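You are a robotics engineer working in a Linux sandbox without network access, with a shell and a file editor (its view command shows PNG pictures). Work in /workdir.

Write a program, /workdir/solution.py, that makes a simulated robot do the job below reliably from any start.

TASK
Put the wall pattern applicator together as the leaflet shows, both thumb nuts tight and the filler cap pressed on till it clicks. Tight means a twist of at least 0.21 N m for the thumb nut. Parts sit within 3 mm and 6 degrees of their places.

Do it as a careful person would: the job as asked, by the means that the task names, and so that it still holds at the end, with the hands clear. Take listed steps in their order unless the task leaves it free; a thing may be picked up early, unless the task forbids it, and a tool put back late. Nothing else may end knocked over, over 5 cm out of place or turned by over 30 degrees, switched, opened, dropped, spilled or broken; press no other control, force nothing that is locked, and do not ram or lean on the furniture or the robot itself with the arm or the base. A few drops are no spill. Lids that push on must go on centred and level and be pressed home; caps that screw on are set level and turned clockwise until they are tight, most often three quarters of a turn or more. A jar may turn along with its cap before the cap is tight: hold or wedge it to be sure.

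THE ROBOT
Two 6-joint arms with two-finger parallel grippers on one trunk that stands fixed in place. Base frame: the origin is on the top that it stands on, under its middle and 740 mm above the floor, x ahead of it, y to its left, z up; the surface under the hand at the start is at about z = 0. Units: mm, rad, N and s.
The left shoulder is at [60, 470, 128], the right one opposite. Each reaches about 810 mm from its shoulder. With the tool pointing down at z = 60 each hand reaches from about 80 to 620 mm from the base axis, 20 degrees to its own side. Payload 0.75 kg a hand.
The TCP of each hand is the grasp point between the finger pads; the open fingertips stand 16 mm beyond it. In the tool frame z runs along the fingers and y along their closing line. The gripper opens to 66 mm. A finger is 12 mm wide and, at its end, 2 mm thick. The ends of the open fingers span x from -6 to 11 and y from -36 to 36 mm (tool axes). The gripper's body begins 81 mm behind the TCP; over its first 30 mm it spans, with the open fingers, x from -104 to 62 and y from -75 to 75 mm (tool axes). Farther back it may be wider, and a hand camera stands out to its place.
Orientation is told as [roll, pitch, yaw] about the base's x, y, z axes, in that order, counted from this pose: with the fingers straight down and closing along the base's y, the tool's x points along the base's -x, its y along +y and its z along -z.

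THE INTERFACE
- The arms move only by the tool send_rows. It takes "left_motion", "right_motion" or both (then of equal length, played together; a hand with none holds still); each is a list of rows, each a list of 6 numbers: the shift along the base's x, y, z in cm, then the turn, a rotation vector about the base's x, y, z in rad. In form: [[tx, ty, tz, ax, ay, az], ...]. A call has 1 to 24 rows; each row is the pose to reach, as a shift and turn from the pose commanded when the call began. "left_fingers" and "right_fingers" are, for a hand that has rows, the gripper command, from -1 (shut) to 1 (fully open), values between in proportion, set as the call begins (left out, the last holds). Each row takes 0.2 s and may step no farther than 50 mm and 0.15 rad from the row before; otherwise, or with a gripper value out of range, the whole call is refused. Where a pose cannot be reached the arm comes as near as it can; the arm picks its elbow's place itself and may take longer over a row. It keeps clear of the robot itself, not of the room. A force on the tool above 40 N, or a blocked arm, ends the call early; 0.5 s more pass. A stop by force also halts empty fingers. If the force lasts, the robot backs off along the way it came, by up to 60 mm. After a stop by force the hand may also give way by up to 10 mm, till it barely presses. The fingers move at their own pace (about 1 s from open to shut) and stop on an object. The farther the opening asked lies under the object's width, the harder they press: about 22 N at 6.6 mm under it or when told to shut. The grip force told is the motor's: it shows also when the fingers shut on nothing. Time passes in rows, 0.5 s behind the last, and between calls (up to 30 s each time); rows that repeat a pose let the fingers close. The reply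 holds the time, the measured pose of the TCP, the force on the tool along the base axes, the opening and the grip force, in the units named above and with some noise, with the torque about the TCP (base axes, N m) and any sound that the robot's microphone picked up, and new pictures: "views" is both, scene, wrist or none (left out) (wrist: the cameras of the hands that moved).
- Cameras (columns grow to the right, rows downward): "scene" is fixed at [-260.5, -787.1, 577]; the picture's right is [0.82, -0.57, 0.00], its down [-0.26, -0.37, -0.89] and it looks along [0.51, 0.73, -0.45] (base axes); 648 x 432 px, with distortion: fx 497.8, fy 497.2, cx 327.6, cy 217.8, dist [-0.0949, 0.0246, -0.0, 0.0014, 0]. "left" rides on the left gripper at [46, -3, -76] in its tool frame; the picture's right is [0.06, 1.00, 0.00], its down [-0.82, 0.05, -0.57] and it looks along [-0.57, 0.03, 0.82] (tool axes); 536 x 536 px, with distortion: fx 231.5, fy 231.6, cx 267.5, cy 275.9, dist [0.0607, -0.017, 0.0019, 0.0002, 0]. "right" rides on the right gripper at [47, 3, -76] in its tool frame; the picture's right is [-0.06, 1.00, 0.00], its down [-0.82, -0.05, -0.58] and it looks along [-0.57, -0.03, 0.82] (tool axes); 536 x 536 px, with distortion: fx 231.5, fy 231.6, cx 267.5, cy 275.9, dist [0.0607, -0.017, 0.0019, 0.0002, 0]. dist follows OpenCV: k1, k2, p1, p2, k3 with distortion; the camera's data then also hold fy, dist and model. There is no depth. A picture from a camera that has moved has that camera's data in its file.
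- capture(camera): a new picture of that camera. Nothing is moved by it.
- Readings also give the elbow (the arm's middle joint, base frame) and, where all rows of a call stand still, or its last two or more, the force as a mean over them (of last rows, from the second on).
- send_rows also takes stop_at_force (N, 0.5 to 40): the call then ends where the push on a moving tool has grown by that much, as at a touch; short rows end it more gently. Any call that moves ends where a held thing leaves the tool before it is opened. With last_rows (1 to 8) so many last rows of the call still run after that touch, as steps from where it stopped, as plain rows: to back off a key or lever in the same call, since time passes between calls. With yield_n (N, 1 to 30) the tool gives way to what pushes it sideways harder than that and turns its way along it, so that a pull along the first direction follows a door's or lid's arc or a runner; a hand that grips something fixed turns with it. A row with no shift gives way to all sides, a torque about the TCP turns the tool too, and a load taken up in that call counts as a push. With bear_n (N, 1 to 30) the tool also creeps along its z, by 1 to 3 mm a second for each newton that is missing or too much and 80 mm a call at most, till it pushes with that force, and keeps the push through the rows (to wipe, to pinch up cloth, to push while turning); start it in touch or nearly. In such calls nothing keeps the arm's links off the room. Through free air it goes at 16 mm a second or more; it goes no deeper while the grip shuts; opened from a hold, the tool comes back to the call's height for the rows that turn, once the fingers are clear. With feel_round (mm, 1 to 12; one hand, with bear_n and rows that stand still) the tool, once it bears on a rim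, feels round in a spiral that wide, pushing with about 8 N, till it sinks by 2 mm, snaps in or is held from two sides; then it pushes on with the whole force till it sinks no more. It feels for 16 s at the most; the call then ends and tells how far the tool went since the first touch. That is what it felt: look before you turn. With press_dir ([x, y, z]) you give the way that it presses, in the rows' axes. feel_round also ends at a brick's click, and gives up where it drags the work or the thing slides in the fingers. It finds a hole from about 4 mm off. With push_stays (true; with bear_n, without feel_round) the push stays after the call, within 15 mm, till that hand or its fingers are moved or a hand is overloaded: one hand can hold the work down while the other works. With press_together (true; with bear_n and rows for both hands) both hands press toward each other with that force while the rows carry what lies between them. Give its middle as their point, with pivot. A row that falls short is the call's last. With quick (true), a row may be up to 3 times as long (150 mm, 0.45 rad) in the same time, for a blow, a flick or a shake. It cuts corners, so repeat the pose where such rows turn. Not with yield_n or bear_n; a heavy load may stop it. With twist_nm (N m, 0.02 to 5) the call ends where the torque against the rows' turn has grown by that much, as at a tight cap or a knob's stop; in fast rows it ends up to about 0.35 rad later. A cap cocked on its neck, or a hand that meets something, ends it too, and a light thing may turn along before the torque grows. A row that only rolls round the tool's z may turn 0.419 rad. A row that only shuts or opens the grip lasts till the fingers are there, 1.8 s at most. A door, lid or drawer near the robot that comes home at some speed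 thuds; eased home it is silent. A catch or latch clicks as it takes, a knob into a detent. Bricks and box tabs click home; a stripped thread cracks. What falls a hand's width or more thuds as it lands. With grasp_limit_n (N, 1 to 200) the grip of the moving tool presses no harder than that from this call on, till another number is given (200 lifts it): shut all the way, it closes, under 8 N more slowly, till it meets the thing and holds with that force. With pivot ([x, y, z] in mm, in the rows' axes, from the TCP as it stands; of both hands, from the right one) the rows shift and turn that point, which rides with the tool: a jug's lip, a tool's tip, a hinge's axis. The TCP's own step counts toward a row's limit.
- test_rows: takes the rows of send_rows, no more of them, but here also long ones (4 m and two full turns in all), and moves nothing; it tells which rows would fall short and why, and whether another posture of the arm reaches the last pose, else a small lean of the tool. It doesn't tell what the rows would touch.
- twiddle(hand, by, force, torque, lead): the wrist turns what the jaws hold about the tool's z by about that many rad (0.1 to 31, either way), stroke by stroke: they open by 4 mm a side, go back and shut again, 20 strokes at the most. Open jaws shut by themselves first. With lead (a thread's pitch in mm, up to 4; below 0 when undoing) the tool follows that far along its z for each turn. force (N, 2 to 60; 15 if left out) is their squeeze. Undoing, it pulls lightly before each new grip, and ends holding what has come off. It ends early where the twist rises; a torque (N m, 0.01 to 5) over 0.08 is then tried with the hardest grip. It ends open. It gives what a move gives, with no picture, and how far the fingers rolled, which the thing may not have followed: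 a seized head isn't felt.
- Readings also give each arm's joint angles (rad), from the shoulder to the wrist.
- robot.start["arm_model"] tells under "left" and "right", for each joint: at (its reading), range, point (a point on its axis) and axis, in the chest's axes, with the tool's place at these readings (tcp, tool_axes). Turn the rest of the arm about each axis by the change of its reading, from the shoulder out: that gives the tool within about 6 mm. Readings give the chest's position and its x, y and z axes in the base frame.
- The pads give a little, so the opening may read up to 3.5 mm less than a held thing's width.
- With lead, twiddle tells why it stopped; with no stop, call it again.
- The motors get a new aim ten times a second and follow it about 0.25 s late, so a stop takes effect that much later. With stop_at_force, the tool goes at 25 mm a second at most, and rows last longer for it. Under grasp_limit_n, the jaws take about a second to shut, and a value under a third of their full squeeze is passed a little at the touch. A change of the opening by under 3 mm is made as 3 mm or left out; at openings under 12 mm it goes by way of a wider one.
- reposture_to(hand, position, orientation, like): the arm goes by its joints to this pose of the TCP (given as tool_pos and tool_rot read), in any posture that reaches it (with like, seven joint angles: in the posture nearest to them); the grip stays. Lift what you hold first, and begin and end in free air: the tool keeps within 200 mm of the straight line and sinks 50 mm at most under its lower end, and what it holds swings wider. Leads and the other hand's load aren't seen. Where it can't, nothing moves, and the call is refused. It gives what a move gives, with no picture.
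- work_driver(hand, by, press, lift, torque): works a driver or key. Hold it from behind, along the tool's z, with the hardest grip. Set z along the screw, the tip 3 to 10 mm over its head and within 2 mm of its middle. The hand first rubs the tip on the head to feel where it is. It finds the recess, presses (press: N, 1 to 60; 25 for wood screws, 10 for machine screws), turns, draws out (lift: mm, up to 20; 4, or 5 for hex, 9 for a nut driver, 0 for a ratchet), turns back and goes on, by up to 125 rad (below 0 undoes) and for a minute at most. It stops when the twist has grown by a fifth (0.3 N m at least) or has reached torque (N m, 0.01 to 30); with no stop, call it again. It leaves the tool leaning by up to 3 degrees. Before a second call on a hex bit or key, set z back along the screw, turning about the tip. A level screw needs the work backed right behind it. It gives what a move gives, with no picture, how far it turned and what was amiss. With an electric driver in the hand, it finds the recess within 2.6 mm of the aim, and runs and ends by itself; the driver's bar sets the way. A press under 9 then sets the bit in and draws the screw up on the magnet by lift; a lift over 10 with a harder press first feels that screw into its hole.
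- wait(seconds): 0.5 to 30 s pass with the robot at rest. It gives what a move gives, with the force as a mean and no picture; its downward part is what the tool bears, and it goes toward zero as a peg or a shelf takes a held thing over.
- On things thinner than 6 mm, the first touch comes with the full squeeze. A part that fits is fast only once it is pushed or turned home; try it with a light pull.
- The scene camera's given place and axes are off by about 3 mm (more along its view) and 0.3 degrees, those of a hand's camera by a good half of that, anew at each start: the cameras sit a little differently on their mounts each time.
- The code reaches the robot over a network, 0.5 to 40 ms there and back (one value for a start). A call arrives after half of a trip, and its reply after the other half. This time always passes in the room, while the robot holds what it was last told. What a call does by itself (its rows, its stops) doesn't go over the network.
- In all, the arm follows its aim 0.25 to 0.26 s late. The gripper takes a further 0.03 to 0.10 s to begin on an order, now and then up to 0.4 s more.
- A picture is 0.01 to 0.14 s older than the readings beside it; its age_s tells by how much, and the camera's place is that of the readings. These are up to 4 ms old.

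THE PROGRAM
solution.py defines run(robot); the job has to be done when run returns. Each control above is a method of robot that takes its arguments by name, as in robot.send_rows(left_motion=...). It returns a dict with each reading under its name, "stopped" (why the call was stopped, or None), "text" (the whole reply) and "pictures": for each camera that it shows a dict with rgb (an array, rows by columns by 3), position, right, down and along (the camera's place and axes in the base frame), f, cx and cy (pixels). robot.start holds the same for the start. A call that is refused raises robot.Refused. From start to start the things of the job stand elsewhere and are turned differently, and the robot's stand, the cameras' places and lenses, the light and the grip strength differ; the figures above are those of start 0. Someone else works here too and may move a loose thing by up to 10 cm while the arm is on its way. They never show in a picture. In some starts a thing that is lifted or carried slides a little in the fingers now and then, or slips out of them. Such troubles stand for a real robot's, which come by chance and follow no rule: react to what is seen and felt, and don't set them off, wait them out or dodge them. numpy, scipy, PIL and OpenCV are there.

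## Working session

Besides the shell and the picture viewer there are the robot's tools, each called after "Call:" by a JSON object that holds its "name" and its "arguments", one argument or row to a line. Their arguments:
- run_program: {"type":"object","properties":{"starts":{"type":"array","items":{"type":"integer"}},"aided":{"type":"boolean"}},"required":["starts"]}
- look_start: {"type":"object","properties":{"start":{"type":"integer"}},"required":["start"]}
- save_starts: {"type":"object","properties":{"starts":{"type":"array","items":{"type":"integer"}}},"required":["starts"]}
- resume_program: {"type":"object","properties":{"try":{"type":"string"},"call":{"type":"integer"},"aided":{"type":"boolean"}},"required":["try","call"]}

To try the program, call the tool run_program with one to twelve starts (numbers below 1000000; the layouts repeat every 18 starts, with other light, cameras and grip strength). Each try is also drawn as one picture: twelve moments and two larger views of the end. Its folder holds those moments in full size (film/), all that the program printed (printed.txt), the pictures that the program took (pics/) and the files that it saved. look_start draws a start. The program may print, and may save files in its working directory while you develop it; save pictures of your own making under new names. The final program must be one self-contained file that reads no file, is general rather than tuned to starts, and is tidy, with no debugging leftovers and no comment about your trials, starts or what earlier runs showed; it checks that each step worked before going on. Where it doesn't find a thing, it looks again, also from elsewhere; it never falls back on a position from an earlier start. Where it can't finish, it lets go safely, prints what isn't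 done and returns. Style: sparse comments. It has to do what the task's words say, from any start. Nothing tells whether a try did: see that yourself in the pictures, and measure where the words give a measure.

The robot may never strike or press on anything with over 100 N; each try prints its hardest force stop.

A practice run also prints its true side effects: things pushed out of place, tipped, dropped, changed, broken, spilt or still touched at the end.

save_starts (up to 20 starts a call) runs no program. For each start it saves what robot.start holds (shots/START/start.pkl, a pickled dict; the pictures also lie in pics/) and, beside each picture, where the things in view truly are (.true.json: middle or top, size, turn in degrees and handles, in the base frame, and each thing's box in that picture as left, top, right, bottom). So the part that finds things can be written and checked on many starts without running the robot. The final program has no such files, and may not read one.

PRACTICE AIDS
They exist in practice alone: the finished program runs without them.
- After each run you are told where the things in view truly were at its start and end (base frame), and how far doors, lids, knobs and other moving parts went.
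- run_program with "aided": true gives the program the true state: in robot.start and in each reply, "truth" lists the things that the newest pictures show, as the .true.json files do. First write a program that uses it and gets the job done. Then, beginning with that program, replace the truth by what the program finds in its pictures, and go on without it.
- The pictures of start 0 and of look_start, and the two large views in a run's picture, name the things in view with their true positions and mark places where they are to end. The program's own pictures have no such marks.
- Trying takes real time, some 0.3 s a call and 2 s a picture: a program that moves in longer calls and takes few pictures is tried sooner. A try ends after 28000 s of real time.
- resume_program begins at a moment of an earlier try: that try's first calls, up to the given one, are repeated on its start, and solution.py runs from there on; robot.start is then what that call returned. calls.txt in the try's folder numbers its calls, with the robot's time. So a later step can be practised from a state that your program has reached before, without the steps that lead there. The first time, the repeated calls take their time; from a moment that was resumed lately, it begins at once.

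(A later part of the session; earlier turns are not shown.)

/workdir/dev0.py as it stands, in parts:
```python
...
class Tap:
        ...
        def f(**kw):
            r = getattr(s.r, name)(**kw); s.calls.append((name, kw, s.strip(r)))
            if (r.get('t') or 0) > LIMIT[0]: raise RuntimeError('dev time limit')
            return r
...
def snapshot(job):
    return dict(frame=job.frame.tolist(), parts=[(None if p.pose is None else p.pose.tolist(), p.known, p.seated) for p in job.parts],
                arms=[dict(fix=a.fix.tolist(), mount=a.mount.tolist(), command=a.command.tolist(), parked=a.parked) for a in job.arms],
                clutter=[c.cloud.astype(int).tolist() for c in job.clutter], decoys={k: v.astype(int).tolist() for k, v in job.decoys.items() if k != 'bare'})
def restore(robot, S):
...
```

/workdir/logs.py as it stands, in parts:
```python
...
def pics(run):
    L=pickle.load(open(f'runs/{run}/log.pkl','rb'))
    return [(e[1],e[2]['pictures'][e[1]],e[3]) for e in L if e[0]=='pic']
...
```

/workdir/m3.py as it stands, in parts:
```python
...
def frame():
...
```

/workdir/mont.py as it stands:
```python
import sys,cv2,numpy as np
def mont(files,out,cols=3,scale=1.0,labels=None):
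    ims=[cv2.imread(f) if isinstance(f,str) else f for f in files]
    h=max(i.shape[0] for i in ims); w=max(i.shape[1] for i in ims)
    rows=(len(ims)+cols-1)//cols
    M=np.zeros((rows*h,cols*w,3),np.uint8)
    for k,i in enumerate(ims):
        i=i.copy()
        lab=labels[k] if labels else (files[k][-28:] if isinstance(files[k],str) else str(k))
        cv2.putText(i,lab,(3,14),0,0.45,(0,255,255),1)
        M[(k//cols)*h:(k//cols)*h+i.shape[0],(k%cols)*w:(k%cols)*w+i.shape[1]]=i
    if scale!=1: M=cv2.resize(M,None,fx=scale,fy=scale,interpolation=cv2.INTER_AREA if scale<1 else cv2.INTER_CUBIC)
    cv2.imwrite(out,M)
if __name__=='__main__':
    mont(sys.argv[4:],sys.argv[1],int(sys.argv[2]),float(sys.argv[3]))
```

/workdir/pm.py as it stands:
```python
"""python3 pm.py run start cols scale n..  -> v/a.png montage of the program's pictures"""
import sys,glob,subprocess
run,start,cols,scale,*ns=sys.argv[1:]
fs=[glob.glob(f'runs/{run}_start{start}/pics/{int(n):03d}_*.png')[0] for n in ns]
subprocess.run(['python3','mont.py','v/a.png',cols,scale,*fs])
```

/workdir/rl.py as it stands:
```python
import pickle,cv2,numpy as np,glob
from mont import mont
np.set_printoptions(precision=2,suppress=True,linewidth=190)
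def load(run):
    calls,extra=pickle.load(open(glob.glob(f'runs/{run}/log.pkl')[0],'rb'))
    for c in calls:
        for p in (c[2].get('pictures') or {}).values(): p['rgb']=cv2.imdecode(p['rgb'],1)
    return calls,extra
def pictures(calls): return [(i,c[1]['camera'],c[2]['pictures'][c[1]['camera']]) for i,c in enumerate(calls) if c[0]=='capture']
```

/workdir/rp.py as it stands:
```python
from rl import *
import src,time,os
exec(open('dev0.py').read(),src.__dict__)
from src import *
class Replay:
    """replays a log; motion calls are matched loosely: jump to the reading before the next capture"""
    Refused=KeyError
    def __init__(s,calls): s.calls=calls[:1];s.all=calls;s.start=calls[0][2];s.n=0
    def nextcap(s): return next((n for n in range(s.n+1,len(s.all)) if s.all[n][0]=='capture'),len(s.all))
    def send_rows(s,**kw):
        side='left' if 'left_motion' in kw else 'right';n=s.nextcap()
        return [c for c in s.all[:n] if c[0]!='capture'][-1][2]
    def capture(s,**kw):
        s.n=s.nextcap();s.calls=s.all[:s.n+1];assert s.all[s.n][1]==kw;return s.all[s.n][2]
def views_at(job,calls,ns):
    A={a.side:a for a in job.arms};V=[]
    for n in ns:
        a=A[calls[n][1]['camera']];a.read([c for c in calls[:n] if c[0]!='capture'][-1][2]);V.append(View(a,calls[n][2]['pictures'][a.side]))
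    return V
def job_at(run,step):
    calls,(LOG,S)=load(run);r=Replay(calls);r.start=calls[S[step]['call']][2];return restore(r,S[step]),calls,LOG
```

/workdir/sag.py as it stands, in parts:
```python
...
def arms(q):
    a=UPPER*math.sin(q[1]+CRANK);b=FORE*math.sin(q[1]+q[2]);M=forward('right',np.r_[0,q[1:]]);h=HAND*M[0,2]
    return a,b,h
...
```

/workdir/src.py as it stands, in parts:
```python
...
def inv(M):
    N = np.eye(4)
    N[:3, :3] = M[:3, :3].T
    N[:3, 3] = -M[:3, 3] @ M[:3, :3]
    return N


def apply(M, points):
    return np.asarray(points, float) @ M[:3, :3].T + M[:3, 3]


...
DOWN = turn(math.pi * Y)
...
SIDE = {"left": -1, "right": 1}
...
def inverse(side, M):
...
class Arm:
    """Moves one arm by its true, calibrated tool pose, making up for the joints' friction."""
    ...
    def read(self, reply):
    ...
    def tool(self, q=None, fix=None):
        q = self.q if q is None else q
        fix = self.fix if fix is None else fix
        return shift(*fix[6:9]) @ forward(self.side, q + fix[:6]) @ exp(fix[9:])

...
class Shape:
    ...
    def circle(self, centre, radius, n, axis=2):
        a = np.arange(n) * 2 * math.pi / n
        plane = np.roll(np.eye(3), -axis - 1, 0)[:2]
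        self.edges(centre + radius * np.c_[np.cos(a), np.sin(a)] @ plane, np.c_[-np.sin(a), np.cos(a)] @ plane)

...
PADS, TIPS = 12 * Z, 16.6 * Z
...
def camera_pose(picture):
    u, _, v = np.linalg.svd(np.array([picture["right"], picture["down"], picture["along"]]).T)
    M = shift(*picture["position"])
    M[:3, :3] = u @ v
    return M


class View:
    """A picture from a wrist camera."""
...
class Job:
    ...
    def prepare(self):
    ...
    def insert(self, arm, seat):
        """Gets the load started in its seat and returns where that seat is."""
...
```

Call:
{"name": "save_starts", "arguments": {
  "starts": [1002,1003,1005,1006,1007,1008,1009,1011,1014,2000,2001,2002,2003,2004,2005,2006,2007,2008,2009]
}}

```text
shots/1002: start.pkl, pics/000_scene.true.json, pics/000_right.true.json, pics/000_left.true.json
shots/1003: start.pkl, pics/000_scene.true.json, pics/000_right.true.json, pics/000_left.true.json
shots/1005: start.pkl, pics/000_scene.true.json, pics/000_right.true.json, pics/000_left.true.json
shots/1006: start.pkl, pics/000_scene.true.json, pics/000_right.true.json, pics/000_left.true.json
shots/1007: start.pkl, pics/000_scene.true.json, pics/000_right.true.json, pics/000_left.true.json
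shots/1008: start.pkl, pics/000_scene.true.json, pics/000_right.true.json, pics/000_left.true.json
shots/1009: start.pkl, pics/000_scene.true.json, pics/000_right.true.json, pics/000_left.true.json
shots/1011: start.pkl, pics/000_scene.true.json, pics/000_right.true.json, pics/000_left.true.json
shots/1014: start.pkl, pics/000_scene.true.json, pics/000_right.true.json, pics/000_left.true.json
shots/2000: start.pkl, pics/000_scene.true.json, pics/000_right.true.json, pics/000_left.true.json
shots/2001: start.pkl, pics/000_scene.true.json, pics/000_right.true.json, pics/000_left.true.json
shots/2002: start.pkl, pics/000_scene.true.json, pics/000_right.true.json, pics/000_left.true.json
shots/2003: start.pkl, pics/000_scene.true.json, pics/000_right.true.json, pics/000_left.true.json
shots/2004: start.pkl, pics/000_scene.true.json, pics/000_right.true.json, pics/000_left.true.json
shots/2005: start.pkl, pics/000_scene.true.json, pics/000_right.true.json, pics/000_left.true.json
shots/2006: start.pkl, pics/000_scene.true.json, pics/000_right.true.json, pics/000_left.true.json
shots/2007: start.pkl, pics/000_scene.true.json, pics/000_right.true.json, pics/000_left.true.json
shots/2008: start.pkl, pics/000_scene.true.json, pics/000_right.true.json, pics/000_left.true.json
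shots/2009: start.pkl, pics/000_scene.true.json, pics/000_right.true.json, pics/000_left.true.json
```

```bash
cd /workdir
cat > px.py <<'E'
"""Views from the pictures of a try without a log: job,P=opened('040',2001); P.view(job,n,width)"""
from rp import *
import json,sys
class Pics:
    Refused=KeyError
    def __init__(s,run,start):
        s.dir=f'runs/{run}_start{start}/pics';s.start=pickle.load(open(f'shots/{start}/start.pkl','rb'));s.r=dict(s.start)
        s.all=sorted((int(f.split('/')[-1].split('_')[0]),f.split('_')[-1][:-4]) for f in glob.glob(s.dir+'/*.png') if '/000_' not in f);s.k=0
        s.nominal={a.side:a.mount for a in (Arm(s,side) for side in SIDE)};s.calls=[('start',{},s.r)]
    def pic(s,n,image=True):
        side=dict(s.all)[n];p=json.load(open(f'{s.dir}/{n:03d}_{side}.json'))
        if image: p['rgb']=cv2.imread(f'{s.dir}/{n:03d}_{side}.png')[:,:,::-1].copy()
        return side,p
    def reading(s,n,width=66):
        side,p=s.pic(n,False);M=camera_pose(p)@inv(s.nominal[side]);r=s.r=dict(s.r);q=inverse(side,M)
        r[side+'_tool_pos']=M[:3,3];r[side+'_tool_rot']=Rotation.from_matrix((M@DOWN)[:3,:3]).as_euler('xyz');r[side+'_joint angles']=np.insert(q,2,0);r[side+'_gripper_width']=width;r['text']=''
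        return r
    def capture(s,camera):
        side,p=s.pic(s.all[s.k][0]);assert side==camera;s.k+=1;return dict(pictures={side:p})
    def view(s,job,n,width):
        side,p=s.pic(n);a=job.arms[side=='right'];a.read(s.reading(n,width));return View(a,p)
def opened(run,start):
    P=Pics(run,start);f=f'v/px_{run}_{start}.pkl'
    if not os.path.exists(f):
        job=Job(P);keep=Arm.swing,Arm.reposture
        Arm.swing=lambda a,q,**k:a.read(P.reading(P.all[P.k][0]));Arm.reposture=lambda a,q:None
        job.prepare();Arm.swing,Arm.reposture=keep;pickle.dump(snapshot(job),open(f,'wb'))
    return restore(P,pickle.load(open(f,'rb'))),P
ALL=[('036',n) for n in (1002,1003,1005,1006,1007,1008,1009,1011,1014)]+[('040',n) for n in range(2000,2010)]
def crop(v,c,r,sz,pts=(),gam=.6):
    sc=sz/(2*r);A=np.array([[sc,0,sz/2-c[0]*sc],[0,sc,sz/2-c[1]*sc]])
    im=cv2.warpAffine((255*(v.rgb[:,:,::-1]/255)**gam).astype('u1'),A,(sz,sz),flags=cv2.INTER_CUBIC)
    for p,col in zip(pts,[(0,0,255),(255,0,255),(255,255,0)]*5):
        for q in p*sc+A[:,2]: cv2.circle(im,tuple(np.round(q*16).astype(int)),18,col,-1,cv2.LINE_AA,4)
    return im
if __name__=='__main__':
    run,start=ALL[int(sys.argv[1])];job,P=opened(run,start);print(start,job.frame[:2,3],[p.known for p in job.parts].count(True))
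E
cat src.py; seq 0 18 | OMP_NUM_THREADS=1 xargs -P2 -n1 python3 px.py 2>&1 | tail -22
```

```text
"""Assembles the wall pattern applicator with two arms and their wrist cameras.

Lengths are in mm, angles in rad, poses are 4x4 matrices in the base frame.
"""
import copy
import itertools
import math
import re
from collections import namedtuple
from contextlib import suppress
from functools import cached_property, lru_cache

import cv2
import numpy as np
from scipy.optimize import least_squares
from scipy.spatial import ConvexHull, KDTree
from scipy.spatial.transform import Rotation

X, Y, Z = np.eye(3)
DEG = math.pi / 180
norm = np.linalg.norm


class Trouble(Exception):
    """A step did not work out."""


# ---------------------------------------------------------------- poses

def shift(x=0.0, y=0.0, z=0.0):
    M = np.eye(4)
    M[:3, 3] = x, y, z
    return M


def turn(vector):
    M = np.eye(4)
    M[:3, :3] = cv2.Rodrigues(np.array(vector, float))[0]
    return M


def exp(d):
    M = turn(d[3:])
    M[:3, 3] = d[:3]
    return M


def log(M):
    return np.r_[M[:3, 3], Rotation.from_matrix(M[:3, :3]).as_rotvec()]


def inv(M):
    N = np.eye(4)
    N[:3, :3] = M[:3, :3].T
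    N[:3, 3] = -M[:3, 3] @ M[:3, :3]
    return N


def apply(M, points):
    return np.asarray(points, float) @ M[:3, :3].T + M[:3, 3]


def placed(M, point):
    """The orientation of M at another point."""
    N = M.copy()
    N[:3, 3] = point
    return N


def apart(A, B):
    """Distance and angle between two poses."""
    cos = (np.sum(A[:3, :3] * B[:3, :3]) - 1) / 2
    return norm(A[:3, 3] - B[:3, 3]), math.acos(min(1, max(-1, cos)))


DOWN = turn(math.pi * Y)


# ---------------------------------------------------------------- kinematics

SIDE = {"left": -1, "right": 1}
UPPER, FORE, HAND = math.hypot(59.5, 300), 300.0, 199.8
CRANK = math.atan2(59.5, 300)
LOW = np.array([-3.0, -1.75, 0.33, -2.9, 0.25, -2.97])
HIGH = np.array([3.0, 1.2, 3.03, 2.9, 2.15, 2.97])
STIFFNESS = np.array([43, 265, 190, 78, 37, 10.4])  # N m per rad


def shoulder(side):
    return np.array([60.0, -470.0 * SIDE[side], 128.0])


def forward(side, q):
    s = SIDE[side]
    return (shift(*shoulder(side)) @ turn(s * q[0] * Z) @ turn(q[1] * Y) @ shift(59.5, 0, 300)
            @ turn(q[2] * Y) @ shift(z=FORE) @ turn(s * q[3] * Z) @ turn(q[4] * Y)
            @ turn(s * q[5] * Z) @ shift(z=HAND))


def inverse(side, M):
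    s = SIDE[side]
    x, y, z = M[:3, 3] - HAND * M[:3, 2] - shoulder(side)
    cos = (x * x + y * y + z * z - UPPER ** 2 - FORE ** 2) / (2 * UPPER * FORE)
    if abs(cos) > 1:
        return None
    bend, waist = math.acos(cos), math.atan2(y, x)
    lift = math.atan2(math.hypot(x, y), z) - math.atan2(FORE * math.sin(bend), UPPER + FORE * cos)
    ca, sa, cb, sb = math.cos(waist), math.sin(waist), math.cos(lift + bend), math.sin(lift + bend)
    W = np.array([[ca * cb, sa * cb, -sb], [-sa, ca, 0], [ca * sb, sa * sb, cb]]) @ M[:3, :3]
    return np.array([s * waist, lift - CRANK, bend + CRANK, s * math.atan2(W[1, 2], W[0, 2]),
                     math.acos(min(1, max(-1, W[2, 2]))), s * math.atan2(W[2, 1], -W[2, 0])])


def levers(q):
    """How far the upper arm, the forearm and the hand each reach out."""
    pitch = q[1] + q[2]
    return np.array([UPPER * math.sin(q[1] + CRANK), FORE * math.sin(pitch),
                     HAND * (math.sin(pitch) * math.cos(q[4]) + math.cos(pitch) * math.cos(q[3]) * math.sin(q[4]))])


def sound(side, q):
    """Whether the elbow is still bent and the forearm keeps off the trunk."""
    foot, way = shoulder(side)[:2], np.array([math.cos(q[0]), SIDE[side] * math.sin(q[0])])
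    return q[2] > 0.45 and norm(foot + min(-foot @ way, levers(q)[:2].sum()) * way) > 62


def ordinary(side, q):
    """Whether the hand hangs low and the joints keep away from where the robot would pick another posture."""
    tool = forward(side, q)
    return sound(side, q) and tool[2, 2] < -0.45 and tool[2, 3] < 420 and levers(q)[:2].sum() > 90


def sag(q):
    """How far each joint's aim has to lead it to bear the arm's weight."""
    upper, fore, hand = levers(q)
    return -1e-5 * np.array([0, 6.4 * upper + 2.9 * fore + 1.1 * hand, 3.6 * fore + 1.7 * hand, 0, 3.3 * hand, 0])


def friction(q):
    """Half of each joint's dead band; it grows with the load on the joint."""
    upper, fore, _ = levers(q)
    return 1e-3 * np.array([5.2, 1.5 + 0.023 * max(upper + fore, 150), 1.3 + 0.026 * max(fore, 120), 2.5, 2.0, 3.0])


# ---------------------------------------------------------------- one arm

HOP = [(9, 2), (16, 6), (16, 6), (11, 3), (7, 0), (3, 0), (1, 0), (0, 0), (0, 0), (0, 0)]


def way_out(tool):
    """The most upward direction that runs along the pads; beside an arm's foot, back along the fingers."""
    if min(norm((tool[:3, 3] - shoulder(side))[:2]) for side in SIDE) < 148:
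        return -tool[:3, 2]
    way = Z - tool[2, 1] * tool[:3, 1] - 0.01 * tool[:3, 2]
    return way / norm(way)


class Arm:
    """Moves one arm by its true, calibrated tool pose, making up for the joints' friction."""

    def __init__(self, robot, side):
        self.robot, self.side, self.clicked = robot, side, False
        self.read(robot.start)
        self.command = placed(DOWN, forward(side, self.q + sag(self.q))[:3, 3])
        self.checks = 2  # how many moves have borne out the commanded pose
        self.fix = np.zeros(15)  # joint offsets, base shift, flange error
        self.sightings = []
        self.mount = inv(self.reading) @ camera_pose(robot.start["pictures"][side])
        self.load = self.hold = None  # the part in the fingers and how it was taken
        self.held = self.origin = None  # its pose in the tool's axes and where it came from
        self.parked = False

    def read(self, reply):
        side = self.side
        M = shift(*reply[side + "_tool_pos"])
        M[:3, :3] = Rotation.from_euler("xyz", reply[side + "_tool_rot"]).as_matrix()
        self.reading = M @ DOWN
        self.q = np.delete(reply[side + "_joint angles"], 2)
        finer = inverse(side, self.reading)
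        if finer is not None and np.abs(finer - self.q).max() < 0.01:
            self.q = finer
        self.width = reply[side + "_gripper_width"]
        self.force = np.array(reply[side + "_contact_force"])
        self.stopped, self.text = reply["stopped"], reply["text"]
        if heard := re.search("heard:.*(snap|click|pop)", self.text):
            self.clicked = heard[1] != "pop"

    def tool(self, q=None, fix=None):
        q = self.q if q is None else q
        fix = self.fix if fix is None else fix
        return shift(*fix[6:9]) @ forward(self.side, q + fix[:6]) @ exp(fix[9:])

    def solve(self, M, slack=0.0):
        """Joint readings that put the tool at M, or None."""
        q = inverse(self.side, shift(*-self.fix[6:9]) @ M @ inv(exp(self.fix[9:])))
        if q is None:
            return None
        q -= self.fix[:6]
        return q if (q > LOW - slack).all() and (q < HIGH + slack).all() else None

    def reaches(self, M, slack=0.0):
        q = self.solve(M, slack)
        return q is not None and sound(self.side, q)

    def aim(self):
        aim = inverse(self.side, self.command)
        return self.q + sag(self.q) if aim is None else aim

    def send(self, poses, opening=None, **options):
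        start, self.command = self.command, poses[-1]
        options[self.side + "_motion"] = [[float(v) for v in (*(M - start)[:3, 3] / 10, *log(M @ inv(start))[3:])]
                                          for M in poses]
        if opening is not None:
            options[self.side + "_fingers"] = float(np.clip(opening / 33 - 1, -1, 1))
        try:
            self.read(self.robot.send_rows(**options))
        except self.robot.Refused as refusal:
            self.command = start
            raise Trouble(str(refusal)) from None
        short = self.stopped or "out of reach" in self.text
        if short or "feel_round" in options:
            self.rebase()
        if self.load:
            self.load.pose = self.load.last = self.tool() @ self.held
            if self.width < self.hold.width - 5 or "left the tool" in str(self.stopped):
                self.load.known, self.load = False, None
                raise Trouble("it slipped out of the fingers")
        if short and "feel_round" not in options:
            raise Trouble(self.stopped or "the arm fell short")

    def rebase(self):
        """Takes note that the robot now holds the arm where it is."""
        self.command, self.checks = forward(self.side, self.q + sag(self.q)), 1

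    def play(self, aims, **options):
        """Sends the joints' aims as rows, with more rows between those that lie too far apart."""
        last, poses = self.aim(), []
        for aim in aims:
            distance, angle = apart(poses[-1] if poses else self.command, forward(self.side, aim))
            n = 1 + int(max(distance / 46, angle / 0.138))
            poses += [forward(self.side, last + (aim - last) * (k + 1) / n) for k in range(n)]
            last = aim
        for k in range(0, len(poses), 24):
            self.send(poses[k:k + 24], **options)

    def relax(self, **options):
        self.play([self.q + sag(self.q)], **options)

    def follow(self, path, **options):
        """Runs through joint vectors, one a row, each joint's aim leading it by its friction."""
        start = mark = self.q
        way, aims = np.zeros(6), []
        lead = np.clip(self.aim() - start - sag(start), -friction(start), friction(start))
        for q in path:
            moving = np.abs(q - mark) > 2e-4
            way = np.where(moving, np.sign(q - mark), way)
            mark = np.where(moving, q, mark)
            lead = np.where(moving, way * friction(q), lead)
            aims.append(q + sag(q) + lead)
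        self.play(aims, **options)
        slid = (way * (self.q - start) > 3e-4) | (np.abs(np.array(path) - start).max(0) > 0.02)
        self.checks += slid.sum() / 6
        self.command = forward(self.side, aims[-1] + slid * (self.q - path[-1]) / min(max(self.checks, 1), 6))

    def paced(self, way, step):
        """Samples way(0..1) into rows of at most step mm that ease out at the end."""
        ts = np.linspace(0, 1, 13)
        poses = [self.tool(way(t)) for t in ts]
        gaps = [apart(a, b) for a, b in zip(poses, poses[1:])]
        run = np.r_[0, np.cumsum([max(d / step, a / 0.1) + 1e-9 for d, a in gaps])]
        ease = min(0.7, run[-1] / 2)
        marks = np.linspace(0, run[-1] - ease, math.ceil(run[-1] - ease) + 1)[1:]
        return [way(t) for t in np.interp([*marks, run[-1] - 0.3 * ease, run[-1], run[-1]], run, ts)]

    def straight(self, start, goal, step=30):
        twist = log(goal @ inv(start))[3:]
        slack = np.max([np.full(6, 0.06), LOW - self.q, self.q - HIGH], 0) + 0.01

        def way(t):
            q = self.solve(placed(turn(t * twist) @ start, (1 - t) * start[:3, 3] + t * goal[:3, 3]), slack)
            if q is None:
                raise Trouble("out of reach")
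            return q
        return self.paced(way, step)

    def line(self, goal, step=30, **options):
        self.follow(self.straight(self.tool(), goal, step), **options)

    def arc(self, start, goal):
        return self.paced(lambda t: start + t * (goal - start), 36)

    def swing(self, q, **options):
        self.follow(self.arc(self.q, q), **options)

    def reposture(self, q):
        """Goes to these very joints; rows could bend a straight elbow the wrong way."""
        M = forward(self.side, q)
        angles = Rotation.from_matrix((M @ DOWN)[:3, :3]).as_euler("xyz")
        with suppress(self.robot.Refused):
            self.read(self.robot.reposture_to(hand=self.side, position=M[:3, 3].tolist(), orientation=angles.tolist(),
                                              like=np.insert(q, 2, 0).tolist()))
            self.command = M
            if self.stopped:
                self.rebase()

    def step(self, shifts, twist=(0, 0, 0), **options):
        """Rows as plain shifts of the commanded pose."""
        turned = placed(turn(twist) @ self.command, self.command[:3, 3])
        self.send([shift(*move) @ turned for move in shifts], **options)

    def slide(self, move, **options):
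        n = min(20, 1 + int(norm(move) / 2.5))
        self.step([move * min(1, (k + 1) / n) for k in range(n + 2)], **options)

    def meets(self, way=Z):
        """Whether something pushes the tool that way by more than the joints' friction."""
        return self.force @ way > 18

    def lower(self, distance):
        """Goes down in short steps and stops at a resistance."""
        n = math.ceil(distance / 3.5)
        for _ in range(n):
            if not self.meets():
                self.slide(-distance / n * Z)

    def align(self, goal, at=(0, 0, 0), within=0.5, angle=0.02, tries=6):
        """Corrects the pose by hops that always end the same way, which leaves the joints' friction the same."""
        side = turn(heading(self, goal[:3, 3]) * Z)[:3, 1]
        for k in range(tries):
            tool = self.tool()
            twist = log(goal @ inv(tool))[3:]
            miss = apply(goal, at) - apply(tool, at)
            if k and norm(miss * [1, 1, 0.3]) < within + 0.08 * k and (norm(twist) < angle or k > 3):
                break
            twist *= norm(twist) > 0.8 * angle and k in (1, 3)
            move = (0.7 if k > 1 else 1) * miss - np.cross(twist, tool[:3, :3] @ at) + 3 * (k == 0) * Z
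            self.step([move + up * Z + aside * side for up, aside in HOP], twist)
            if self.meets():
                raise Trouble("something is in the way")
        return apply(self.tool(), at) - apply(goal, at)

    def withdraw(self, distance, way=None):
        tool = self.tool()
        goal = shift(*distance * (way_out(tool) if way is None else way)) @ tool
        self.line(tool @ shift(z=-distance) if self.solve(goal, 0.07) is None else goal, 12)

    def roll(self, angle, pace, **options):
        """Turns about the tool's axis, clockwise as seen from the wrist for a positive angle."""
        n = max(1, math.ceil(abs(angle) / pace))
        self.send([self.command @ turn(angle * (k + 1) / n * Z) for k in range(n)], **options)

    def tighten(self, torque):
        """Twists what the fingers hold clockwise; tells whether it took that torque. The fingers end open."""
        self.read(self.robot.twiddle(hand=self.side, by=1.2, force=60, torque=torque, lead=1.0))
        self.rebase()
        return "rose to the torque" in self.text

    def spring(self, at, force):
        """The change of the joints' aims that makes this point of the tool push with that force."""
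        point = apply(self.tool(), at)
        return np.array([(apply(self.tool(self.q + 1e-4 * e), at) - point) @ force * 10 for e in np.eye(6)]) / STIFFNESS

    def grip(self, opening, **options):
        self.send([self.command], opening, **options)

    def look(self):
        return View(self, self.robot.capture(camera=self.side)["pictures"][self.side])


# ---------------------------------------------------------------- shapes
< truncated lines 371-1792 >
...)
        views.append(taker.look())
        guesses = [part.pose @ shift(x, y, z) for x, y, z in itertools.product((-4, 0, 4), (-4, 0, 4), (-2, 2))]
        found = best_fit(part.shape, guesses, views, [4, 4, 2, 0.03, 0.1, 0.03], axes=part.pose @ shift(z=30),
                         blinds=moved(finger_solids(giver.width), giver.tool()))
        trace_log("offered", part, views[-1], found, log(inv(part.pose) @ found.pose))
        trace_log("true", part.middle, truth_near(part.middle))
        if found.score > 0.5:
            part.pose = found.pose
        self.pick(taker, part, hold, offered=True)
        giver.load = taker.origin = None
        giver.grip(66)
        giver.withdraw(60, -giver.tool()[:3, 2])
        taker.withdraw(30)

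    def fetch(self, part, seat):
        """Takes the part in a grip that suits its seat; returns the arm and the seat as turned for that grip."""
        puts = self.moves(part.kind.grips, [self.frame @ seat @ twin for twin in part.kind.twins])
        sighted, relays, daring = [], 0, self.daring
        for _ in range(16):
            if not part.known:
                self.seek(part)
            for self.daring in range(daring, 5, 2):
                move, put = self.plan(part, puts, relays)
                if move:
                    break
            if move is None and sighted:
                self.doubt(part)
                raise Trouble("there is no way to hold it")
            arm, tool = (move.arm, part.pose @ move.hold.pose) if move else self.overlook(part)
            trace_log("plan", part.kind.name, move is put, arm.side, tool[2, :3], *([move.cost, move.end[:3, 3], move.end[2, :3]] if move else []))
            gaps = [apart(M, tool) if other is arm else (np.inf, 0) for other, M in sighted]
            if not gaps or gaps[-1][0] > 25 or gaps[-1][1] > 0.6:
                before = part.pose
                self.sight(arm, part, tool)
                sighted.append((arm, tool))
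                # what is measured depends a little on the posture, so a move that comes up again is kept
                again = len(gaps) > 2 or any(distance < 50 and angle < 0.2 for distance, angle in gaps[:-1])
                if not (move and again and apart(before, part.pose)[1] < 0.25):
                    continue
            self.pick(arm, part, move.hold)
            arm.withdraw(25)
            if put is None:
                self.put_down(arm, move.end)
                sighted, relays = [], relays + 1
                continue
            if put is not move:
                self.hand_over(arm, move.end, put.arm, put.hold)
            return put.arm, inv(self.frame) @ put.end
        raise Trouble("there is no way to bring it")

    # ---- putting parts in

    def line_up(self, arm, seat):
        """Brings the load above its seat and returns that seat as seen from there."""
        height = arm.load.kind.entry
        self.goal = arm, self.frame @ seat @ inv(arm.held)
        self.travel(arm, shift(z=height + 14) @ self.frame @ seat @ inv(arm.held))
        view = arm.look()
        if self.see_load(arm, view) < 0.5 - 0.1 * self.daring or apart(inv(arm.held), arm.hold.pose)[0] > 15:
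            raise Trouble("it does not sit right in the fingers")
        goal = self.see_frame(view) @ seat
        arm.line(shift(z=height + 7) @ goal @ inv(arm.held), 10)
        return goal

    def insert(self, arm, seat):
        """Gets the load started in its seat and returns where that seat is."""
        part, entry = arm.load, arm.load.kind.entry

        def entered():
            trace_log("entered", log(inv(goal) @ part.pose) * [1, 1, 1, 57, 57, 57], arm.force)
            off = (inv(goal) @ part.pose)[:3, 3]
            return arm.clicked or off[2] < entry - 2.8 and norm(off[:2]) < 7

        arm.clicked = False
        step = 3.5 if part.kind in ROLLERS else 1.3
        for k, offset in enumerate([(0, 0), (0, 0), (0, step), (0, -step), (1.3, 0), (-1.3, 0)]):
            if k % 4 == 0:
                goal = self.line_up(arm, seat)
            miss = arm.align(goal @ shift(*offset, entry + 2.5) @ inv(arm.held), arm.held[:3, 3],
                             angle=min(0.02, 0.5 / part.shape.radius))
            trace_log("aligned", miss, log(inv(goal) @ part.pose)[3:] / DEG)
            arm.slide(-(7.5 + miss[2]) * Z)
            if entered():
                return goal
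            arm.lower(3)
            if entered():
                return goal
            if part.kind in (WIPER, BAR) or k in (1, 5) and part.kind not in ROLLERS:
                arm.send([arm.command] * 2, bear_n=6, feel_round=4, press_dir=[0, 0, -1])
                trace_log("felt", log(inv(goal) @ part.pose) * [1, 1, 1, 57, 57, 57], arm.force, say(arm))
                if entered():
                    return goal
            arm.line(shift(z=entry + 7) @ goal @ inv(arm.held), 10)
        raise Trouble("it does not go in")

    def rub(self, arm, goal, sway):
        """Moves the load to and fro along its length, so that an end that rests on the frame drops in."""
        start = shift(z=-2) @ goal @ inv(arm.held)
        path = [arm.solve(shift(*k * sway / 3 * goal[:3, 1]) @ start, 0.07)
                for k in (0, 1, 2, 3, 3, 1, -1, -2, -3, -3, -1, 0, 0)]
        arm.follow([arm.q if q is None else q for q in path])
        trace_log("rubbed", log(inv(goal) @ arm.load.pose) * [1, 1, 1, 57, 57, 57], arm.force)

    def sink(self, arm, goal):
        part = arm.load

        def height():
            return part.pose[2, 3] - goal[2, 3] - part.kind.loose

        arm.lower(height())
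        trace_log("sunk", log(inv(goal) @ part.pose) * [1, 1, 1, 57, 57, 57], arm.force)
        if part.kind in ROLLERS:
            self.rub(arm, goal, 3)
        for _ in range(2):
            if height() > 1.5:
                arm.lower(3)
                trace_log("more", log(inv(goal) @ part.pose) * [1, 1, 1, 57, 57, 57], arm.force)
        if height() > 2.5 and part.kind in (*ROLLERS, WIPER):
            self.rub(arm, goal, 7)
        arm.relax()

    def screw_down(self, arm, seat, goal):
        """Runs the nut down its stud stroke by stroke until it meets the bar, then tightens it."""
        nut, turned, stops = arm.load, 0, 0
        arm.lower(5)
        arm.load, nut.pose = None, goal
        while turned < 56 and stops < 3:
            start, met = arm.q[5], False
            try:
                arm.roll(2.7 - SIDE[arm.side] * start, 0.4 if turned < 27 else 0.23, twist_nm=0.12)
            except Trouble:
                met = True
            turned, stops = turned + max(1, abs(arm.q[5] - start)), stops + met
            nut.fast = turned > 6
            trace_log("stroke", turned, apply(inv(goal) @ arm.tool(), TIPS), arm.width, met, arm.stopped)
            if met or turned < 6:
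                arm.relax()
            for torque in (0.3, 0.3, 0.28, 0.25) if met else ():
                self.regrip(arm, nut, seat, goal, -1.0, 0)
                tight = arm.tighten(torque)
                trace_log("tight", torque, say(arm), apply(inv(goal) @ arm.tool(), TIPS), truth_near(nut.middle))
                if tight:
                    return
            self.regrip(arm, nut, seat, goal, -2.7, 2)
        nut.fast = stops > 0
        raise Trouble("the nut does not get tight" if nut.fast else "the nut does not take the thread")

    def regrip(self, arm, nut, seat, goal, wrist, within):
        """Lets go of the nut, winds the wrist back to that angle and grips it again, upright and centred."""
        width, centre = arm.hold.width, goal[:3, 3] + 24 * Z
        for _ in range(3):
            with suppress(Trouble):
                if arm.width < width + 8:
                    arm.grip(width + 12)
                astray = norm(arm.tool()[:3, 3] - centre) > 5
                if astray:
                    arm.withdraw(25)
                arm.roll(wrist - SIDE[arm.side] * arm.q[5], 0.4, opening=width + 12)
                upright = placed(turn(np.cross(arm.tool()[:3, 2], -Z)) @ arm.tool(), centre)
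                for z in (20, 4) if astray else ():
                    arm.line(shift(z=z) @ upright, 10)
                if astray or norm((apply(arm.tool(), TIPS) - centre)[:2]) > within:
                    arm.align(upright, PADS, 0.7)
                arm.grip(0)
                if arm.width > width - 4:
                    return
            self.release(arm, 12)
            self.locate(arm, nut, seat)
        raise Trouble("the fingers do not get hold of the nut")

    def press_home(self, arm, cap, seat):
        """Presses on the middle of the cap with the shut fingertips until it clicks."""
        for _ in range(4):
            if arm.clicked:
                break
            self.locate(arm, cap, seat)
            top = apply(cap.pose, (0, 0, 16))
            tool = min((placed(outward(heading(arm, top), tilt * DEG), top) @ shift(*-FINGER[1])
                        for tilt in (15, 25, 35, 45)), key=lambda M: strain(arm, M) or np.inf)
            self.travel(arm, shift(z=20) @ tool, opening=0)
            with suppress(Trouble):
                arm.align(shift(z=5) @ tool, FINGER[1])
                arm.slide(-7 * Z)
                while not arm.clicked and arm.force[2] < 37 and apply(arm.tool(), FINGER[1])[2] > top[2] - 9:
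                    arm.play([arm.aim() + arm.spring(FINGER[1], -4 * Z)] * 3)
                    trace_log("press", apply(arm.tool(), FINGER[1]) - top, arm.force, say(arm))
            with suppress(Trouble):
                arm.relax()
                arm.withdraw(35)
                arm.grip(66)
        cap.fast = arm.clicked
        if not cap.fast:
            raise Trouble("the cap does not click")

    def locate(self, arm, part, seat, within=12.0):
        """Looks, if need be from several sides, at a part in its seat; tells whether it is down within so many mm."""
        start, views, cloud = arm.tool(), [], part.shape.cloud
        blinds = self.blinds(part)
        tip = 0.07 * Y * (part.kind is WIPER) + 0.05 * X * (part.kind in ROLLERS)
        for aside in 0, 45, -45:
            if aside:
                with suppress(Trouble):
                    self.travel(arm, shift(z=30) @ start @ shift(30 * part.kind.long, aside), opening=66)
            views.append(arm.look())
            if not aside:
                goal = self.see_frame(views[0]) @ seat
            guesses = [goal @ shift(z=z + 8) @ turn(k * tip) @ shift(z=-8)
                       for z in (0, 3, 6, 9) for k in ((0, -1, 1) if tip.any() else (0,))]
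            found = best_fit(part.shape, guesses, views, [0.6, 0.6, 4, 0.03, 0.03, 0.02], blinds=blinds)
            height = (apply(found.pose, cloud) - apply(goal, cloud))[:, 2].max()
            trace_log("seen", part, views[-1], found, log(inv(goal) @ found.pose))
            if found.score > (0.7 if part.kind is WIPER and not aside else 0.5) and -4 < height < within:
                break
        trace_log("truth", truth_near(apply(goal, part.shape.middle)))
        part.pose = found.pose
        if found.score < 0.45:
            part.known = part.fast = False
            raise Trouble("it is not at its place")
        return height < within

    def seat(self, part, seat):
        arm, seat = self.fetch(part, seat)
        goal = self.insert(arm, seat)
        if part.kind is NUT:
            self.screw_down(arm, seat, goal)
        else:
            with suppress(Trouble):
                self.sink(arm, goal)
        self.release(arm, 6)
        if part.kind is CAP:
            self.press_home(arm, part, seat)
        if not self.locate(arm, part, seat, 6 if part.kind.long else 3.5):
            raise Trouble("it is not all the way down")
        part.pose, part.seated = self.frame @ seat, True

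    def mount(self, kind, seat):
        """Puts a part of that kind into the seat, trying again after a mishap."""
        point, self.snags = apply(self.frame @ seat, (0, 0, 0)), []
        for attempt in range(12):
            loose = [part for part in self.parts if part.kind is kind and not part.seated]
            part = min(loose, key=lambda part: (part.known, norm(part.middle - point) if part.known else 0))
            self.daring = min(4, max(0, attempt - 1))
            try:
                return self.seat(part, seat)
            except Trouble as trouble:
                trace_log("TROUBLE", kind.name, trouble)
                if attempt == 11 or part.fast:
                    raise
                print(f"Trying the {kind.name} again: {trouble}")
                self.snags.append(self.goal)
                self.empty_hands()

    def empty_hands(self):
        """Backs the hands out and sets down what they hold."""
        for arm in sorted(self.arms, key=lambda arm: arm.load is not None):
            with suppress(Trouble):
                if not arm.parked:
                    arm.relax()
                    if not arm.load:
                        arm.grip(min(66, arm.width + 8))
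                    if self.gap(arm, arm.tool(), self.things(arm.load)) < 15:
                        arm.withdraw(35)
            if arm.load:
                self.set_aside(arm)

    def set_aside(self, arm):
        """Sets the load down on free table, else where it came from, else right below."""
        part = arm.load
        rest = max(part.kind.rests, key=lambda M: -(M @ inv(arm.held))[2, 2] + 0.3 * M[2, 2])
        free, back = [M @ rest for M in self.places(part, rest)], [] if arm.origin is None else [arm.origin]
        for poses in (back, free) if part.kind in ROLLERS else (free, back):
            for move in self.some(part, (move for move in self.moves([arm.hold], poses) if move.arm is arm), 2):
                with suppress(Trouble):
                    if arm.load:
                        self.put_down(arm, move.end)
        if arm.load:
            part.known = False
            with suppress(Trouble):
                self.let_down(arm, 4)
        if arm.load:
            raise Trouble("there is nowhere to set it down")


def run(robot):
    job, done = Job(robot), 0
    try:
        job.prepare()
        for kind, seat in STEPS:
            job.mount(kind, seat)
            done += 1
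    except Trouble as trouble:
        print(f"Stopped: {trouble}. Not done:", ", ".join(kind.name for kind, _ in STEPS[done:]))
    if job.frame is not None:
        with suppress(Trouble):
            job.empty_hands()
        for arm in job.arms:
            with suppress(Trouble):
                job.park(arm)
1002 [318.37  81.5 ] 16
1003 [310.67  81.25] 16
1005 [320.85  79.69] 16
1006 [314.7  181.75] 16
1008 [313.33  76.85] 16
1007 [311.15 -23.49] 16
1009 [311.2   28.08] 16
1011 [261.82  82.1 ] 16
1014 [262.65  26.06] 16
2000 [318.96 -22.24] 16
2002 [308.65  80.61] 16
2001 [261.6   81.94] 16
2003 [315.58  80.32] 16
2004 [262.63  25.66] 16
2005 [265.77 128.87] 16
2006 [321.03  79.7 ] 16
2007 [260.03 -71.09] 16
2008 [317.46  80.96] 16
2009 [263.74 130.39] 16
```

```bash
cd /workdir; cat > w1.py <<'E'
from px import *
W={}
for run,start in ALL:
    job,P=opened(run,start);out=[]
    for n,side in P.all[32:]:
        a=job.arms[side=='right'];a.read(P.reading(n));T=inv(job.frame)@a.tool();p=apply(T,PADS)
        if abs(p[0]-86)<6 and abs(p[1])<45 and p[2]<130 and abs(T[0,1])>.98: out.append((n,side[0],int(p[1]),int(p[2]),int(math.degrees(math.atan2(T[2,0],-T[2,2])))))
    print(start,out);W[run,start]=out
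pickle.dump(W,open('v/w1.pkl','wb'))
E
python3 w1.py 2>&1 | tail -20
```

```text
1002 [(494, 'r', 2, 110, -39), (508, 'r', 2, 112, -39)]
1003 [(578, 'l', 22, 107, 20), (594, 'l', 23, 112, 21)]
1005 [(514, 'r', 3, 107, -39), (528, 'r', 0, 110, -39)]
1006 [(484, 'l', -26, 104, 19), (500, 'l', -28, 111, 19)]
1007 [(439, 'r', 1, 102, -9), (457, 'r', 0, 112, -10)]
1008 [(527, 'r', 2, 101, -29), (543, 'r', 0, 113, -31)]
1009 [(493, 'l', 20, 107, -10), (511, 'l', 20, 110, -10)]
1011 [(536, 'l', 21, 107, -9), (547, 'l', 21, 109, -10)]
1014 [(503, 'l', 24, 106, -9), (520, 'l', 20, 110, -10)]
2000 [(494, 'r', 1, 109, -20), (505, 'r', 3, 114, -21)]
2001 [(548, 'l', 22, 107, -10), (615, 'r', -29, 108, 20), (636, 'r', -33, 102, 19), (637, 'r', -33, 103, 19)]
2002 [(409, 'r', 2, 107, -30), (424, 'r', 2, 116, -30)]
2003 [(486, 'r', 2, 107, -29), (504, 'r', 3, 112, -30)]
2004 [(506, 'l', 23, 108, -9), (520, 'l', 22, 113, -13), (1149, 'r', 7, 116, -20)]
2005 [(431, 'l', -26, 107, 10), (447, 'l', -25, 110, 10)]
2006 [(564, 'l', 25, 106, -9), (577, 'l', 22, 108, -9)]
2007 [(449, 'l', 24, 108, 20), (467, 'l', 27, 109, 20)]
2008 [(492, 'r', 0, 108, -29), (511, 'r', 0, 118, -30)]
2009 [(521, 'r', 1, 108, -40), (535, 'r', 2, 112, -38)]
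```

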